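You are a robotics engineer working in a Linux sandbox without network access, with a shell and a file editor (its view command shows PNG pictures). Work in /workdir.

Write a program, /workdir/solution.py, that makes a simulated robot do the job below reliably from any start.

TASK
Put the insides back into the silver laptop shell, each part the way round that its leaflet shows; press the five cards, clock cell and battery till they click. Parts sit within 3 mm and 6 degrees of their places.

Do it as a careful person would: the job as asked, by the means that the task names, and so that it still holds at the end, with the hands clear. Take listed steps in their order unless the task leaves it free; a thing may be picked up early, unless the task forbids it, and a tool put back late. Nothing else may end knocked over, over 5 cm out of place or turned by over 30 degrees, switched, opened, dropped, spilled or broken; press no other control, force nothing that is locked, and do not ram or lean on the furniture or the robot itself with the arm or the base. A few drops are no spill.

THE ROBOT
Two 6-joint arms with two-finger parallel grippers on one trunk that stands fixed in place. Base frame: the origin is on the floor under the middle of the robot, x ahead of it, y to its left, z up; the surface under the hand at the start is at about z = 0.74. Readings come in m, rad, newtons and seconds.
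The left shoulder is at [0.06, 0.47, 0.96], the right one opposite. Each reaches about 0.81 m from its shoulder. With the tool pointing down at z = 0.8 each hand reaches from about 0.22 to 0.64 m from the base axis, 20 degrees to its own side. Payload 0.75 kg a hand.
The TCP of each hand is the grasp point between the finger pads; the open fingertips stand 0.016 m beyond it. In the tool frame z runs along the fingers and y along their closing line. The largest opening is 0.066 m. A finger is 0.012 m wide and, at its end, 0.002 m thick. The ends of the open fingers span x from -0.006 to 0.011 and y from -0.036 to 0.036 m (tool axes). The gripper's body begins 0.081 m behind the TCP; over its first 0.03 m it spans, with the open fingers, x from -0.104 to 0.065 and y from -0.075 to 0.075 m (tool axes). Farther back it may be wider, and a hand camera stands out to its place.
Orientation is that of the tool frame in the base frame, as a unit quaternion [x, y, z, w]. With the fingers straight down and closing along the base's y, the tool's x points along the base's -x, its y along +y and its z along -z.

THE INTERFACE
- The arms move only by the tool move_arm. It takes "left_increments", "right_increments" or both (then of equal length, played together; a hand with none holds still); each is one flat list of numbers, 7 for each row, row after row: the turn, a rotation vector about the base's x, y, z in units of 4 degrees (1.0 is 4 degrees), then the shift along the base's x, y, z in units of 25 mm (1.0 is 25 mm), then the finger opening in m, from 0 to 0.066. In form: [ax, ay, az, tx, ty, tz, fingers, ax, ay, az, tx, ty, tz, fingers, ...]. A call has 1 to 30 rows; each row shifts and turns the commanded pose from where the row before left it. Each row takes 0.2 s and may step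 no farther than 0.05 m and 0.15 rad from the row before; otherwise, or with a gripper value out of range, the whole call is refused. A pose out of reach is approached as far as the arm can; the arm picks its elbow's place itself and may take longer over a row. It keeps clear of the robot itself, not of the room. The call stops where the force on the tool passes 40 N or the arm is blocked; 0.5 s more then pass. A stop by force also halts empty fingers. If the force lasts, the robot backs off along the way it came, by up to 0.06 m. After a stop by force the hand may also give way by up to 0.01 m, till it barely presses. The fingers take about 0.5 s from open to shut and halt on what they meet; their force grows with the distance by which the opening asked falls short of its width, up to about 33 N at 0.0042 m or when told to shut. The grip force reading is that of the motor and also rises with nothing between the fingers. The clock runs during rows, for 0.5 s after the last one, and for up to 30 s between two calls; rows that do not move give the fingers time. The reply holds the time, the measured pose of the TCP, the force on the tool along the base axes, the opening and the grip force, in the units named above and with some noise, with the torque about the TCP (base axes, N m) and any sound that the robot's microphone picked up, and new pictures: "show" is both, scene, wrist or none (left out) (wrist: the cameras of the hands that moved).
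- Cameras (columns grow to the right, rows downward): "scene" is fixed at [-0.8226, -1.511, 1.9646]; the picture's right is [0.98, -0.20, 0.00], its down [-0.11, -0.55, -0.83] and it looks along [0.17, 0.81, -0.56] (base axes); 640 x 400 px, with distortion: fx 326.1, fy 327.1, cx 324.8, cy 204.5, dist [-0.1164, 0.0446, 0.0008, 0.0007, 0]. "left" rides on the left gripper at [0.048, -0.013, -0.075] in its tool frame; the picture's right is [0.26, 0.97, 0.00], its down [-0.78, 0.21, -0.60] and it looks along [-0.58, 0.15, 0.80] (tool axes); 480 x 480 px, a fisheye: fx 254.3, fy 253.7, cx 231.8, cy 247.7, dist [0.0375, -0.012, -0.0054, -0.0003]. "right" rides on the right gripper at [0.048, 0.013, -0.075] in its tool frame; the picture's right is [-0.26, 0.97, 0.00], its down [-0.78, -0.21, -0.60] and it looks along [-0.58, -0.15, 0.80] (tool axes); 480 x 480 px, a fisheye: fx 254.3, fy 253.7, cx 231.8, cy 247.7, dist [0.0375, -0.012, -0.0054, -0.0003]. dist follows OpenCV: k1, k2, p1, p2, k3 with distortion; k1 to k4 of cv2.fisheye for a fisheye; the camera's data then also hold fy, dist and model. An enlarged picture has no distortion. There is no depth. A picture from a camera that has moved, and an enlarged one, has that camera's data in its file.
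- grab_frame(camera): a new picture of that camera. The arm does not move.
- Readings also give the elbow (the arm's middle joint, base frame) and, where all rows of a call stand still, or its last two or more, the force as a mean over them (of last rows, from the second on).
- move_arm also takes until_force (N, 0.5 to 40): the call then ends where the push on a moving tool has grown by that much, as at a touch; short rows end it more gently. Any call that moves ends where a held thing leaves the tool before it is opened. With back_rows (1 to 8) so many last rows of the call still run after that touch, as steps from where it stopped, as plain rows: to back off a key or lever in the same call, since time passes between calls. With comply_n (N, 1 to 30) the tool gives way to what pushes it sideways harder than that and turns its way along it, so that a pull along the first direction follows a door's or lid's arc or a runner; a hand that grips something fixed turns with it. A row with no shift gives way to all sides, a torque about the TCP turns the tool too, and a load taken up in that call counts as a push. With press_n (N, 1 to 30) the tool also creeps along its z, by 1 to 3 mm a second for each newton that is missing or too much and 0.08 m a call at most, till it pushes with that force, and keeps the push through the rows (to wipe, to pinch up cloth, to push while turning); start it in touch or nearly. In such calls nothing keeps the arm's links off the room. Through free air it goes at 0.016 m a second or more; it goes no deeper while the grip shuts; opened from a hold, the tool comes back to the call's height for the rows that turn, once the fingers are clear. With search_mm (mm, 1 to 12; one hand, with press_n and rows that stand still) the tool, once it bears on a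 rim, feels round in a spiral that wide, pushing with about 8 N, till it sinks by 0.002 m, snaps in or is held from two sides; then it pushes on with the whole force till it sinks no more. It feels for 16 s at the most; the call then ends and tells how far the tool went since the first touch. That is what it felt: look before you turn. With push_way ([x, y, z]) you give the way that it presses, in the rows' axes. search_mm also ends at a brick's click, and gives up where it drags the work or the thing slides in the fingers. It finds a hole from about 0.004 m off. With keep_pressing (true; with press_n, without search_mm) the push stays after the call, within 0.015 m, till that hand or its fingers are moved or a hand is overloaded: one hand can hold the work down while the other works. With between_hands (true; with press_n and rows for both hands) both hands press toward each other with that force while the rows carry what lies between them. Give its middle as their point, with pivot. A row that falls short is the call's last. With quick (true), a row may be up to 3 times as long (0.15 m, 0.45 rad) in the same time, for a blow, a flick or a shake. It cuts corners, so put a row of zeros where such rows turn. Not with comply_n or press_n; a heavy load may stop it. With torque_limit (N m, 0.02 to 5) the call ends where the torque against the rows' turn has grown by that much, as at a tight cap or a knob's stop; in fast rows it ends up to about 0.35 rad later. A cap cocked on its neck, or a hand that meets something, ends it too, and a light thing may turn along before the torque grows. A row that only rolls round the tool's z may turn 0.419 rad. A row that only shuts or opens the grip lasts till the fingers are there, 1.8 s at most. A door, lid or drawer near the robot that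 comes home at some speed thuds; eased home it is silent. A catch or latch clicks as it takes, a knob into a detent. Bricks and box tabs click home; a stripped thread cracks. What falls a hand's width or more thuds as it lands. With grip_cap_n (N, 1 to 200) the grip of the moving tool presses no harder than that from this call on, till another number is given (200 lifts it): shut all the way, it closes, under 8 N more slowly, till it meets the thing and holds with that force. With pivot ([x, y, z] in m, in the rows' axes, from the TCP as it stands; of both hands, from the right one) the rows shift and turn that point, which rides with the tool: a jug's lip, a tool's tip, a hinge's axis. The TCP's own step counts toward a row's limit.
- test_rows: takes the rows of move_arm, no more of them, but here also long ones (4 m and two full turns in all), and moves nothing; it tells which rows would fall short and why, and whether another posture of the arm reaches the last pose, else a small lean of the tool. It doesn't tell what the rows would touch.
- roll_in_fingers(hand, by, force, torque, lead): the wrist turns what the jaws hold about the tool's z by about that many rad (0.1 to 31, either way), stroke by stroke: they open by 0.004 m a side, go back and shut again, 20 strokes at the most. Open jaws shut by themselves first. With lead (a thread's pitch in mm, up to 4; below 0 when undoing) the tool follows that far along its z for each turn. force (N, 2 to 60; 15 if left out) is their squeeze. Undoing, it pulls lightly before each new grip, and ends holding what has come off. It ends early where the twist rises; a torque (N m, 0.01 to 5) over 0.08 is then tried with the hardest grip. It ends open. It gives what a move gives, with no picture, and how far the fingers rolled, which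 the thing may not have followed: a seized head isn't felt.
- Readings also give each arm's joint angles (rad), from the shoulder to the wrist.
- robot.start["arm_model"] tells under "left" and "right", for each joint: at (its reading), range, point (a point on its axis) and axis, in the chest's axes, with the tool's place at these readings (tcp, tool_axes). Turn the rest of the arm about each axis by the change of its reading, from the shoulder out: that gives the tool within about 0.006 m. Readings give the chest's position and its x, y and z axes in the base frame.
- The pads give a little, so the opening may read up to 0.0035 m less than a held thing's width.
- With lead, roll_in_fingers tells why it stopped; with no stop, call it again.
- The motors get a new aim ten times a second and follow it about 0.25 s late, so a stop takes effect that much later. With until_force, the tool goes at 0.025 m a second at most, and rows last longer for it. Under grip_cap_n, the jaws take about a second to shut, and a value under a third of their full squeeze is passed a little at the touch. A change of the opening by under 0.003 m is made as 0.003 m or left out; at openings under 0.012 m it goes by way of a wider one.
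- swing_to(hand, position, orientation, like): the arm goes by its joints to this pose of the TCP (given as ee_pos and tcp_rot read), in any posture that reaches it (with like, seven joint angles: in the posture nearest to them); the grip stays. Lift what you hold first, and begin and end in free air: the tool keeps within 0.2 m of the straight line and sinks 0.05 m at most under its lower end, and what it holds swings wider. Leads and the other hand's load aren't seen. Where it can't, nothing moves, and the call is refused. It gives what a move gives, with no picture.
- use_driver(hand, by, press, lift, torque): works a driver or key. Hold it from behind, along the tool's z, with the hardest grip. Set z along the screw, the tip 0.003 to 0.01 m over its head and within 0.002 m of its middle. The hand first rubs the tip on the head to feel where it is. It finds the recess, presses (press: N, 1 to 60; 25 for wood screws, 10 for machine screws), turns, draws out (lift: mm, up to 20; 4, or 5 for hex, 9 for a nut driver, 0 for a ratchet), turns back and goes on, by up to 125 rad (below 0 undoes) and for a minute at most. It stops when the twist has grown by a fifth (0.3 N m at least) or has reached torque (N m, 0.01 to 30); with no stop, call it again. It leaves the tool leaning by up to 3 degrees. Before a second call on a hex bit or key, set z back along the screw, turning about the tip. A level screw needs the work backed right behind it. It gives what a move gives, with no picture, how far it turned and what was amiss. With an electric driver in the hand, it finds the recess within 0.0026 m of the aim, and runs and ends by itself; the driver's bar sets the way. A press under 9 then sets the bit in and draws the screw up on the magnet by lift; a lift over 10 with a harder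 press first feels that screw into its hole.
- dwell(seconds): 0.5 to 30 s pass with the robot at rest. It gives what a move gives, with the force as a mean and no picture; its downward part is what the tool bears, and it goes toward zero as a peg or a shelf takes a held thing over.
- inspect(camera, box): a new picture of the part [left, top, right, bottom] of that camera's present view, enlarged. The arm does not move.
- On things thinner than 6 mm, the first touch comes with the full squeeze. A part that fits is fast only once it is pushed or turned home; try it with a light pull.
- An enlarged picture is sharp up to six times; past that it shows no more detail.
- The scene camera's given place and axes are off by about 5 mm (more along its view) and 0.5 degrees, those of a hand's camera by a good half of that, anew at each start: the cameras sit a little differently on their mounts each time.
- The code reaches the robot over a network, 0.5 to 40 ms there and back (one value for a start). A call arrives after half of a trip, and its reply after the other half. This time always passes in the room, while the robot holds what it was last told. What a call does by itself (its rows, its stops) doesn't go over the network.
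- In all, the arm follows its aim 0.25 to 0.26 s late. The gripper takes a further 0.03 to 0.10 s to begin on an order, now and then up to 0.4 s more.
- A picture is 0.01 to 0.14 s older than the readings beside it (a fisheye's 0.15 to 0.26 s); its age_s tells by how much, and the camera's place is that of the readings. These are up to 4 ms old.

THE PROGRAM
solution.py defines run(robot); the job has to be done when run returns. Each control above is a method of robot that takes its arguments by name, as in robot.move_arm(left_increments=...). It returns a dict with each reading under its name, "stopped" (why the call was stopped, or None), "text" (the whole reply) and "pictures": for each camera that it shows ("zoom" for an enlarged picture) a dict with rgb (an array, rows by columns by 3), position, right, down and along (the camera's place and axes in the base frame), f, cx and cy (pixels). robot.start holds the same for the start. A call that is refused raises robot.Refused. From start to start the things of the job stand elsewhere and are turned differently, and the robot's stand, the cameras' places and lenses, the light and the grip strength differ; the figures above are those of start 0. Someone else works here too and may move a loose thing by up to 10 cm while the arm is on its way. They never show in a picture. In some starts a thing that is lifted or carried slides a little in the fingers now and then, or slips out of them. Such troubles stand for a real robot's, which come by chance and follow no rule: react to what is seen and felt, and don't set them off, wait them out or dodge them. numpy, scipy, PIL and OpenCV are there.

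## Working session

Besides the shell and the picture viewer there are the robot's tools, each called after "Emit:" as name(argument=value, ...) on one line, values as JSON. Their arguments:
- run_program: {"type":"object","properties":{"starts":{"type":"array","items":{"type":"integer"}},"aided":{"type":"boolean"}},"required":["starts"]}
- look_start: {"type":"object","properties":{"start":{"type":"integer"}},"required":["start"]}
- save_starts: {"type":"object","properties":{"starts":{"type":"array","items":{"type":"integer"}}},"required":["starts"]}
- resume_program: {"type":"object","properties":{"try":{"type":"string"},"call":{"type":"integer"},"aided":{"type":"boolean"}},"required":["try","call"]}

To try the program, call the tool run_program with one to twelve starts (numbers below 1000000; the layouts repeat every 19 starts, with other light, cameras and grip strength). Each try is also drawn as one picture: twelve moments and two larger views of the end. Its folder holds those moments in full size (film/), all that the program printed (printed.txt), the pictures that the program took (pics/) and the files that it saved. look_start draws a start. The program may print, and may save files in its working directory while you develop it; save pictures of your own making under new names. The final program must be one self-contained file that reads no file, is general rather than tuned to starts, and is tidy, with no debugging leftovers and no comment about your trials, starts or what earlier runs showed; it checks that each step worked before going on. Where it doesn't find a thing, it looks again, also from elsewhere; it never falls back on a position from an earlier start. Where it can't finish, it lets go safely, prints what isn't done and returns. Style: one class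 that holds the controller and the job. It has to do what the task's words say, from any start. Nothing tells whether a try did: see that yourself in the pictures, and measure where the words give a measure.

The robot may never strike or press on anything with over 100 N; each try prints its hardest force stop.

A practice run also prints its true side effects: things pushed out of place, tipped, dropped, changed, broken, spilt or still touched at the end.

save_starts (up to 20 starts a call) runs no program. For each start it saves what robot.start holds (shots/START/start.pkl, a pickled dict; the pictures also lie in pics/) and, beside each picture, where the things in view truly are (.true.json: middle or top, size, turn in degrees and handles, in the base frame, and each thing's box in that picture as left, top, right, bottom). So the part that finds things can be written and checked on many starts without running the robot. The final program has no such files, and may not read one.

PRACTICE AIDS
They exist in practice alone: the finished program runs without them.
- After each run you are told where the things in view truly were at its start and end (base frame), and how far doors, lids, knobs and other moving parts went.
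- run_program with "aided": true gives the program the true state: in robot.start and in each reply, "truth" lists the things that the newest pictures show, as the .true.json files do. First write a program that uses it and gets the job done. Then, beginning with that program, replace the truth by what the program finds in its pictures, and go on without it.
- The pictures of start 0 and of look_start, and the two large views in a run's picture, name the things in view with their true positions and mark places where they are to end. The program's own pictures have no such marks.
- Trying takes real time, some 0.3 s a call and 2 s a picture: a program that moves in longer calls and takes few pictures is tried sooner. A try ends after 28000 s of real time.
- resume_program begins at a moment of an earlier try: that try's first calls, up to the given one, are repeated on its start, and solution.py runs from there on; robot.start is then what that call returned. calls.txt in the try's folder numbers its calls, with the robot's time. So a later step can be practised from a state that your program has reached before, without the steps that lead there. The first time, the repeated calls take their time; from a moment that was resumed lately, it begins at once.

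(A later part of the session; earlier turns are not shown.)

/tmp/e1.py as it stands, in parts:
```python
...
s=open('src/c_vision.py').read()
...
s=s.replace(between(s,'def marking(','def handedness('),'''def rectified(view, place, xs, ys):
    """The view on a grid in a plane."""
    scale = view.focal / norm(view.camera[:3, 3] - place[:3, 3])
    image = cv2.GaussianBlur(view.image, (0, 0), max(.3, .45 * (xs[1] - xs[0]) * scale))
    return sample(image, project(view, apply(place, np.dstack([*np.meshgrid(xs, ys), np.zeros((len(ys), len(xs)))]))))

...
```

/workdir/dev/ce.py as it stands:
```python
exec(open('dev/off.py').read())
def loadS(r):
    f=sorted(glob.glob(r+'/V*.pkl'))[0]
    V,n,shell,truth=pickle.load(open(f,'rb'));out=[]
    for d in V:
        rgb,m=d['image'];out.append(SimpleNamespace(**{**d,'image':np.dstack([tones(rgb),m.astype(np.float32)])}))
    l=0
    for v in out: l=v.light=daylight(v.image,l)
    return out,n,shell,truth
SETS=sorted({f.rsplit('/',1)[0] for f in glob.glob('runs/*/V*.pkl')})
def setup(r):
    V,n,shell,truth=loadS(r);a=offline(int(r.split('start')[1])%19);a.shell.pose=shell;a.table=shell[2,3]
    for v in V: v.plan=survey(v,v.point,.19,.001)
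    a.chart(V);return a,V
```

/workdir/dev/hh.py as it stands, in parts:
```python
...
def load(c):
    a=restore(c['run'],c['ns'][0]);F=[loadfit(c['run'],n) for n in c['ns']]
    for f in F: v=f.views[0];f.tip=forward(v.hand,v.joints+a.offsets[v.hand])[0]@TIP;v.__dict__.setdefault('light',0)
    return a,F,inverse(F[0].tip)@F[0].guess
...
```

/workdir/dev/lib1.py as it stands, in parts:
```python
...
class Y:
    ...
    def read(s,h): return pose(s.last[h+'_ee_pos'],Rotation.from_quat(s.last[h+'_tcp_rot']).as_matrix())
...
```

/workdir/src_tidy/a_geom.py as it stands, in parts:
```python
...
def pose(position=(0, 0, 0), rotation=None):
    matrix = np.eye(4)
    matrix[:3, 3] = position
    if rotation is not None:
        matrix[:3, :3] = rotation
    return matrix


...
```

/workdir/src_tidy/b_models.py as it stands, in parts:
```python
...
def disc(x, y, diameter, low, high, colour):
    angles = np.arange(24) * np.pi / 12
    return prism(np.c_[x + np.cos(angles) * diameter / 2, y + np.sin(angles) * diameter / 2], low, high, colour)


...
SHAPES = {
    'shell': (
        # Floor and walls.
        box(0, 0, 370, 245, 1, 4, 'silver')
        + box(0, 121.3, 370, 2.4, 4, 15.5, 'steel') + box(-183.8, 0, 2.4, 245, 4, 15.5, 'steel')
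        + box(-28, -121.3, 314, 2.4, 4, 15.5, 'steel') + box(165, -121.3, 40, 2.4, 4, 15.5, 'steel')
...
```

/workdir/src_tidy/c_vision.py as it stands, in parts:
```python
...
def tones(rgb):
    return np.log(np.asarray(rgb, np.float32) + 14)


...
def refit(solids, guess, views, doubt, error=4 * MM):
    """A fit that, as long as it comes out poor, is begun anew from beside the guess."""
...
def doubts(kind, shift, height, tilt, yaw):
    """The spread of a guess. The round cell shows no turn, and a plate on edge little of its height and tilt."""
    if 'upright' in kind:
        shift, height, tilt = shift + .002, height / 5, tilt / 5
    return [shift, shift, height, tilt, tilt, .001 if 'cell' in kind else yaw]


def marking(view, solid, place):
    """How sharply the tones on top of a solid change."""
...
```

View /tmp/a.png

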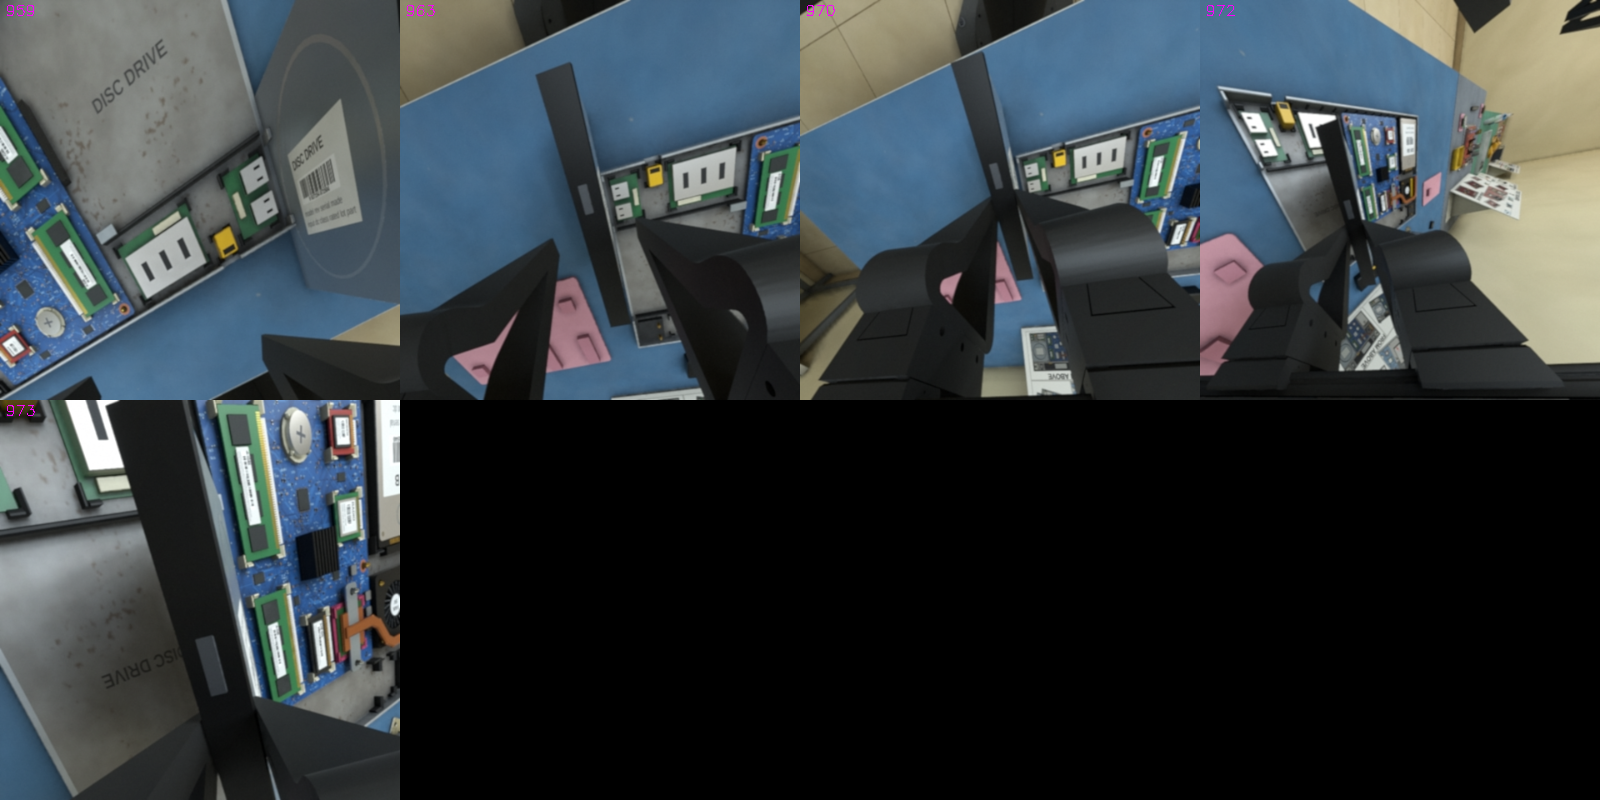

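```bash
cd /workdir; ls -t dev | head -30; grep -l -i "drop" dev/*.py; sed -n 20,105p src/b_models.py; sed -n 150,222p src/b_models.py; sed -n 259,281p src/b_models.py
```

```text
high.py
lint.py
replay.py
pads.py
dbg.py
wrap.py
pic.py
insp2.py
insp.py
up5.py
up4.py
up3.py
up2.py
up.py
relay.py
mo.py
pl3.py
hh.py
ck2.py
ck.py
sw2.py
mem.py
sp.py
pl2.py
fr3.py
rg.py
fr2.py
fr.py
bt.py
sh.py
dev/dbg.py
dev/flip.py
dev/fr2.py
dev/pl2.py
dev/pl3.py
    return [SimpleNamespace(outline=outline, bounds=bounds, low=low * MM, high=high * MM, colour=colour)]


def box(x, y, length, width, low, high, colour, radius=0):
    angles = (np.arange(4)[:, None] + ([.1, .5, .9] if radius else [.5])).ravel() * np.pi / 2
    rays = np.c_[np.cos(angles), np.sin(angles)]
    return prism((x, y) + np.sign(rays) * (length / 2 - radius, width / 2 - radius) + rays * radius, low, high, colour)


def disc(x, y, diameter, low, high, colour):
    angles = np.arange(24) * np.pi / 12
    return prism(np.c_[x + np.cos(angles) * diameter / 2, y + np.sin(angles) * diameter / 2], low, high, colour)


def bar(start, end, width, low, high, colour):
    along = unit(np.subtract(end, start, dtype=float)) * width / 2
    across = np.array([-along[1], along[0]])
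    return prism([start - across, end - across, end + across, start + across], low, high, colour)


def pocket(x, y, length, width, arm, thick, low, high, colour):
    """Four corner brackets round an opening."""
    return join(
        box(x + i * (length + thick - arm) / 2, y + j * (width + thick) / 2, arm + thick, thick, low, high, colour)
        + box(x + i * (length + thick) / 2, y + j * (width - arm) / 2, thick, arm, low, high, colour)
        for i in SIDES for j in SIDES)


def card_slot(x, y, length, width):
    return (box(x, y, length - 5, width - 5, 1.8, 5.1, 'black')
            + pocket(x, y, length + .8, width + .8, 3.9, 2.3, 1.8, 7.9, 'cream')
            + box(x - length / 2 - 2.6, y, 4.4, width - 9, 1.8, 5.6, 'white'))


def level(solid, z):
    """A solid's outline at a height."""
    points = np.full((len(solid.outline), 3), float(z))
    points[:, :2] = solid.outline
    return points


def corners(solids):
    return np.vstack([level(solid, z) for solid in solids for z in (solid.low, solid.high)])


def moved(solids, place):
    return join(prism(apply(place, level(solid, 0))[:, :2] / MM,
                      (place[2, 3] + solid.low) / MM, (place[2, 3] + solid.high) / MM, solid.colour)
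                for solid in solids)


def footprint(solids, spacing=.008):
    """Points all over the underside of a shape's hull."""
    hull = cv2.convexHull(np.float32(corners(solids)[:, :2]))
    rim = [np.linspace(start, end, int(norm(end - start) / spacing * 2) + 1, endpoint=False)
           for start, end in pairwise([*hull[:, 0], hull[0, 0]])]
    line = np.arange(-.12, .12, spacing)
    inner = [point for point in product(line, line) if cv2.pointPolygonTest(hull, point, False) > 0]
    return np.pad(np.vstack([*rim, inner]), ((0, 0), (0, 1)))


def clearance(points, things, most=.012):
    """The least distance, up to `most`, from each set of points to the things and to the space under them."""
    every = points.reshape(-1, 3)
    least = np.full(len(every), most)

    def within(some, low, high, top):
        x, y, z = some.T
        return np.flatnonzero((x > low[0] - most) & (x < high[0] + most)
                              & (y > low[1] - most) & (y < high[1] + most) & (z < top + most))

    for thing in things:
        hull = apply(thing.pose, corners(thing.solids))
        near = within(every, hull.min(0), hull.max(0), hull[:, 2].max())
        if not len(near):
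            continue
        local = apply(inverse(thing.pose), every[near])
        for solid in thing.solids:
            close = within(local, *solid.bounds, solid.high)
            if len(close):
                normals = unit(np.roll(solid.outline, -1, 0) - solid.outline) @ [[0, -1], [1, 0]]
                aside = (local[close, :2] @ normals.T - (solid.outline * normals).sum(1)).max(1)
                least[near[close]] = np.minimum(least[near[close]], np.maximum(aside, local[close, 2] - solid.high))
    return least.reshape(points.shape[:-1]).min(-1)


    'chip': (
        box(0, 0, 34.8, 34.8, 0, 1.4, 'green') + box(0, 0, 12.5, 11, 1.4, 1.6, 'grey')
        + box(-1, 14, 16, 5, 1.4, 1.4, 'black') + box(-4, -15.2, 3, 3, 1.4, 1.4, 'white')
        + prism([(-16.7, 16.7), (-16.7, 14.2), (-14.2, 16.7)], 1.4, 1.4, 'gold')),
    'memory': (
        box(0, 0, 30, 68, 0, 1.4, 'green') + box(-13.3, 0, 3, 63, 1.4, 1.4, 'gold')
        + join(box(3, j * y, 13.8, 12, 1.4, 2.8, 'black') for y in (8, 24) for j in SIDES)
        + box(4, 0, 9.1, 34.2, 2.8, 2.8, 'white')),
    'storage': (
        box(0, 0, 22, 42, 0, 1.4, 'black') + box(-9.3, 0, 3, 37, 1.4, 1.4, 'gold')
        + box(2, 0, 14, 36, 1.4, 3, 'black') + box(2, 0, 10.1, 33.1, 3, 3, 'white')),
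    'modem': (
        box(0, 0, 26, 22, 0, 1.4, 'red') + box(-11.3, 0, 3, 17, 1.4, 1.4, 'gold')
        + box(2, 0, 18, 16, 1.4, 3, 'black') + box(2, 0, 14.1, 13.2, 3, 3, 'white')),
    'radio': (
        box(0, 0, 30, 27, 0, 1.4, 'green') + box(-13.3, 0, 3, 22, 1.4, 1.4, 'gold')
        + box(2, 0, 21.8, 20.8, 1.4, 3, 'chrome')),
    'cell': disc(0, 0, 20, 0, 3.2, 'metal'),
    'blower': (
        box(0, 0, 60, 60, 0, 10, 'black', 5) + disc(-2, 0, 17.3, 10, 10, 'white')
        + box(-27, 0, 5, 50.4, 10, 10, 'yellow')),
    'reader': (
        box(0, 0, 60, 42, 0, 1.4, 'green') + box(0, -4, 53.8, 32.8, 1.4, 8, 'chrome')
        + box(12, 16.8, 22, 4.8, 1.4, 4.4, 'cream') + join(box(x, -4, 4.8, 13.8, 8, 8, 'black') for x in (-16, 0, 16))),
    'port': (
        box(0, 0, 26, 42, 0, 1.4, 'green') + box(-9, 0, 4, 16, 1.4, 4.2, 'cream')
        + join(box(5, j * 10, 15, 14, 1.4, 8, 'chrome') for j in SIDES)),
    'jack': box(0, 0, 12, 16, 0, 14.4, 'yellow', 1) + box(0, -5, 9, 3.9, 15, 15, 'black'),
    'speaker': box(0, 0, 24, 38, 0, 11.4, 'black', 3.3) + box(0, 0, 9.1, 19.1, 12.3, 12.3, 'chrome', 4.4),
    'hinge': (
        box(0, 0, 34, 38, 0, 2, 'brass', 3) + join(disc(-10, j * 12, 5, 2, 2, 'black') for j in SIDES)
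        + box(1.5, 0, 15, 7.8, 9, 9, 'tan') + box(3, 0, 3.8, 11.8, 2, 12.6, 'brass')
        + box(12, 0, 5.3, 11.3, 6, 51.9, 'steel')),
    'caddy': (
        box(0, 0, 70, 100, 0, 9, 'black') + box(0, -2, 69, 95.2, 9.4, 9.4, 'chrome') + box(0, 48, 36, 3.2, 9, 9, 'gold')
        + disc(0, 31, 15.7, 9.4, 9.4, 'grey') + disc(0, 31, 12.8, 9.4, 9.4, 'chrome')
        + box(0, -12, 56, 58, 9.4, 9.4, 'white')),
    'drive': (
        box(1.3, 0, 126, 125.5, 0, 13, 'steel') + box(-63, 0, 2.8, 128, 0, 13.5, 'black')
        + box(3.4, 0, 62, 46, 13, 13, 'white')),
    'upright caddy': box(-.3, 0, 8.8, 100, 0, 70, 'black') + box(4.4, -2, .6, 95.2, .5, 69.5, 'chrome'),
    'upright drive': (
        box(0, 0, 13, 125.5, 0, 126, 'steel') + box(0, 0, 13.2, 128, 126, 128.7, 'black')
        + box(-.1, 18.1, 4, 13.2, 128.7, 128.7, 'grey')),
    'battery': (
        box(0, 0, 204, 44.3, 0, 16, 'black', 4) + box(-24.2, 0, 84.3, 28.2, 18, 18, 'white')
        + box(50.8, -18, 26, 5.2, 18, 18, 'yellow')),
    'pipe': (
        box(-59, -1, 15, 60, 0, 11.5, 'copper') + box(56, 0, 28, 28, 7.5, 10.5, 'copper')
        + box(56, 0, 13.7, 66, 10.5, 11.8, 'steel') + join(disc(56, j * 27, 4.4, 11.8, 11.8, 'black') for j in SIDES)
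        + join(bar(start, end, 7.7, 11.5, 14.2, 'copper') for start, end in pairwise(
            ((-59, -30.4), (-59, 20.8), (-51, 28), (-.6, 28), (9.1, 21.3), (23.1, 4.1), (34, 0), (69, 0))))),
}

SHELL_HALVES = .185, .1225

# Turns, in degrees, that make no difference to a part.
EQUAL_TURNS = {'speaker': (0, 180), 'cell': range(0, 360, 15)}

# Shifts along y, in mm, at which a part looks much like itself, so that a fit has to be begun from each of them.
SLIDES = {'memory': (0, -16, 16), 'upright caddy': (0, -8, 8, -16, 16), 'upright drive': (0, -8, 8, -16, 16, -24, 24)}

# The two hinges differ only in the mottling of their plates. This is the right one's less the left one's,
# along one side, at 2 mm a cell.
MOTTLING = np.array([[int(digit) - 4 for digit in row] for row in (
    '344344346434445', '223344357643456', '654465324653335', '555564113653213', '235455125564334')])

# The heights of the pink pads, and of the pedestals on them that hold the thin parts.
PAD, PEDESTAL = .0055, .0135


# ---------------------------------------------------------------------------------------------------------------------
# The leaflet's steps: each part, what it sits on, and its place there (x, y, z in mm, turn in degrees).
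# Where to pinch each part: x, y, the closing line's direction, the width there, the fingertips' height, and a cost.
PINCHES = {
    'blower': ([(0, y, 0, 60, 3, abs(y) / 20) for y in (-10, 0, 10)]
               + [(x, 0, 90, 60, 3, abs(x) / 20) for x in (-10, 0, 10)]),
    'jack': [(0, 0, 0, 12, 6.5, 0), (0, 0, 90, 16, 6.5, .2)],
    'board': [(0, 0, 0, 26, 5, 0), (0, 0, 90, 26, 5, 0)],
    'chip': [(0, 0, 0, 34.8, -.6, 0), (0, 0, 90, 34.8, -.6, .2)],
    'pipe': [(-20, 28, 90, 7.7, 9.5, .2), (-10, 28, 90, 7.7, 9.5, 0), (16, 12.7, 39, 7.7, 9.5, .3)],
    'memory': [(0, y, 0, 30, -.3, abs(y) / 20) for y in (-12, 0, 12)],
    'storage': [(0, 0, 0, 22, -.3, .6), (0, 0, 90, 42, -.3, 0)],
    'modem': [(0, 0, 0, 26, -.3, .6), (0, 0, 90, 22, -.3, 0)],
    'radio': [(0, 0, 0, 30, -.3, .6), (0, 0, 90, 27, -.3, 0)],
    'cell': [(0, 0, direction, 20, .3, 0) for direction in range(0, 180, 30)],
    'port': [(5, 0, 90, 34, 2.5, 0), (5, -10, 0, 15, 4.6, .8), (5, 10, 0, 15, 4.6, .8)],
    'reader': [(0, -4, 0, 53.8, 2.5, .2), (-8, -4, 90, 32.8, 2.5, 0)],
    'speaker': [(0, 0, 0, 24, 4, 0), (0, 0, 90, 38, 6, .1), (0, 0, 0, 24, 6, .2)],
    'battery': [(x, 0, 90, 44, z, abs(x) / 20 + (z < 7)) for x in (-20, -10, 0, 10, 20) for z in (2, 9.5)],
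    'hinge': [(12, 0, 0, 6, 25, 0), (12, 0, 90, 12, 25, .2)],
    'upright caddy': [(0, 0, 0, 9.4, 48, 0)],
    'upright drive': [(0, 0, 0, 13, 104, 0)],
}
TOWING = {'battery': [(x, 0, 90, 44, 9.5, .5) for x in (-90, -70, -45, 45, 70, 90)]}
```

```bash
cd /workdir && rm -rf src_065 && cp -r src src_065 && cat > /tmp/t4.py <<'EOF'
__name__='x'; exec(open('dev/mo.py').read())
np.set_printoptions(precision=1,suppress=True,linewidth=200)
def unp(d):
    rgb,m=d['image'];return SimpleNamespace(**{**d,'image':np.dstack([tones(rgb),m.astype(np.float32)])})
# all marking views of the cell that show no marks
models={'plain':SHAPES['cell'],
 'bevel':disc(0,0,20,0,2.6,'metal')+disc(0,0,18.8,2.6,3.2,'metal'),
 'dark':disc(0,0,20,0,2.6,'black')+disc(0,0,18.8,2.6,3.2,'metal'),
 'small':disc(0,0,18.9,0,3.2,'metal')}
for f in sorted(glob.glob('runs/*/mark*.pkl')):
    _,_,(v,),(s,),place,*_=pickle.load(open(f,'rb'))
    if s.colour!='metal': continue
    v=unp(v);m=marking(v,s,place)
    if m>.04: continue
    out=[]
    for k,sol in models.items():
        r=refit(sol,place,[v],doubts('cell',.005,.004,.1,.1),.005);r=refit(sol,r.pose,[v],doubts('cell',.005,.004,.1,.1),.005)
        out.append('%s z%.1f q%.2f'%(k,r.pose[2,3]*1e3-740,r.quality))
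    print(f[5:],place[:3,3]*1e3,'m%.3f'%m,out)
EOF
python3 /tmp/t4.py | awk 'NR%2==1' | head -50
```

```text
057_start1/mark0579.pkl [ 661.4 -364.9  741. ] m0.024 ['plain z1.1 q0.13', 'bevel z1.1 q0.11', 'dark z1.0 q0.06', 'small z0.9 q0.10']
057_start1/mark0585.pkl [ 650.  -380.2  731.7] m0.019 ['plain z-8.5 q1.00', 'bevel z-7.9 q1.00', 'dark z1.2 q0.89', 'small z0.2 q1.00']
057_start1/mark0603.pkl [ 661.  -363.7  741.1] m0.026 ['plain z1.2 q0.07', 'bevel z1.2 q0.08', 'dark z1.2 q0.07', 'small z1.2 q0.07']
058_start31/mark0443.pkl [ 384.8 -134.7  734.4] m0.013 ['plain z-5.9 q0.93', 'bevel z-9.1 q0.99', 'dark z3.8 q0.98', 'small z2.8 q0.94']
065_start114/mark1261.pkl [499.1 -51.8 741.1] m0.009 ['plain z1.1 q1.00', 'bevel z1.9 q1.00', 'dark z10.3 q0.86', 'small z9.5 q1.00']
065_start114/mark1268.pkl [498.7 -52.2 743.3] m0.012 ['plain z3.2 q0.95', 'bevel z4.5 q0.88', 'dark z9.5 q0.80', 'small z11.3 q0.96']
065_start114/mark1274.pkl [498.7 -51.9 743.8] m0.011 ['plain z3.6 q0.94', 'bevel z0.7 q0.94', 'dark z9.8 q0.82', 'small z11.8 q0.92']
065_start114/mark1280.pkl [498.6 -52.2 743.7] m0.012 ['plain z3.6 q0.97', 'bevel z0.6 q0.94', 'dark z9.9 q0.82', 'small z11.9 q0.95']
065_start114/mark1286.pkl [498.7 -52.2 743.6] m0.013 ['plain z3.5 q0.93', 'bevel z5.0 q0.90', 'dark z9.7 q0.82', 'small z11.6 q0.91']
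065_start114/mark1292.pkl [498.8 -51.9 743.7] m0.012 ['plain z3.3 q0.92', 'bevel z4.5 q0.90', 'dark z9.9 q0.82', 'small z11.5 q0.96']
065_start114/mark1372.pkl [499.1 -51.9 740.9] m0.009 ['plain z0.9 q0.99', 'bevel z1.8 q1.00', 'dark z10.1 q0.84', 'small z9.2 q1.00']
065_start114/mark1379.pkl [498.5 -51.5 744. ] m0.011 ['plain z4.4 q0.93', 'bevel z0.5 q0.96', 'dark z9.7 q0.83', 'small z12.7 q0.94']
065_start114/mark1385.pkl [499.1 -52.2 743.5] m0.012 ['plain z3.3 q0.94', 'bevel z4.7 q0.90', 'dark z9.5 q0.81', 'small z11.2 q0.93']
065_start114/mark1391.pkl [498.8 -51.8 743.6] m0.012 ['plain z3.7 q0.93', 'bevel z0.5 q0.95', 'dark z9.7 q0.83', 'small z12.1 q0.96']
065_start114/mark1397.pkl [498.8 -51.9 744. ] m0.012 ['plain z3.8 q0.94', 'bevel z1.0 q0.93', 'dark z10.0 q0.82', 'small z12.1 q0.96']
065_start114/mark1403.pkl [498.5 -52.2 743.5] m0.012 ['plain z3.6 q0.94', 'bevel z0.2 q0.97', 'dark z9.6 q0.83', 'small z11.8 q0.95']
065_start114/mark1483.pkl [499.1 -51.8 740.8] m0.009 ['plain z0.9 q1.00', 'bevel z1.6 q1.00', 'dark z9.9 q0.85', 'small z9.1 q1.00']
065_start114/mark1490.pkl [498.9 -52.  743.4] m0.012 ['plain z3.1 q0.97', 'bevel z4.4 q0.91', 'dark z9.9 q0.82', 'small z11.4 q0.97']
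065_start114/mark1496.pkl [498.5 -52.2 743.6] m0.012 ['plain z3.6 q0.96', 'bevel z0.5 q0.93', 'dark z9.8 q0.82', 'small z11.8 q0.94']
065_start114/mark1502.pkl [498.5 -52.  743.6] m0.012 ['plain z3.4 q0.94', 'bevel z0.7 q0.92', 'dark z9.6 q0.81', 'small z11.5 q0.93']
065_start114/mark1508.pkl [498.8 -52.1 743.8] m0.011 ['plain z3.4 q0.97', 'bevel z4.5 q0.91', 'dark z9.8 q0.81', 'small z11.5 q0.98']
065_start114/mark1514.pkl [498.5 -52.1 743.5] m0.013 ['plain z3.2 q0.96', 'bevel z0.7 q0.91', 'dark z9.9 q0.81', 'small z11.6 q0.95']
065_start114/mark1714.pkl [498.9 -51.9 740.9] m0.008 ['plain z0.9 q1.00', 'bevel z1.8 q1.00', 'dark z9.9 q0.84', 'small z9.1 q1.00']
065_start114/mark1721.pkl [498.8 -52.2 743.3] m0.012 ['plain z3.2 q0.91', 'bevel z0.7 q0.92', 'dark z9.5 q0.81', 'small z11.4 q0.92']
065_start114/mark1727.pkl [498.7 -52.3 743.7] m0.012 ['plain z3.4 q0.96', 'bevel z4.4 q0.89', 'dark z9.7 q0.82', 'small z11.4 q0.95']
065_start114/mark1733.pkl [498.8 -52.3 743.4] m0.012 ['plain z3.1 q0.95', 'bevel z4.2 q0.91', 'dark z9.6 q0.81', 'small z11.1 q0.96']
065_start114/mark1739.pkl [498.7 -52.1 743.8] m0.012 ['plain z3.6 q0.96', 'bevel z4.6 q0.89', 'dark z9.8 q0.80', 'small z11.6 q0.97']
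065_start114/mark1745.pkl [498.7 -52.  743.9] m0.012 ['plain z3.6 q0.96', 'bevel z4.8 q0.90', 'dark z10.0 q0.83', 'small z12.0 q0.98']
```

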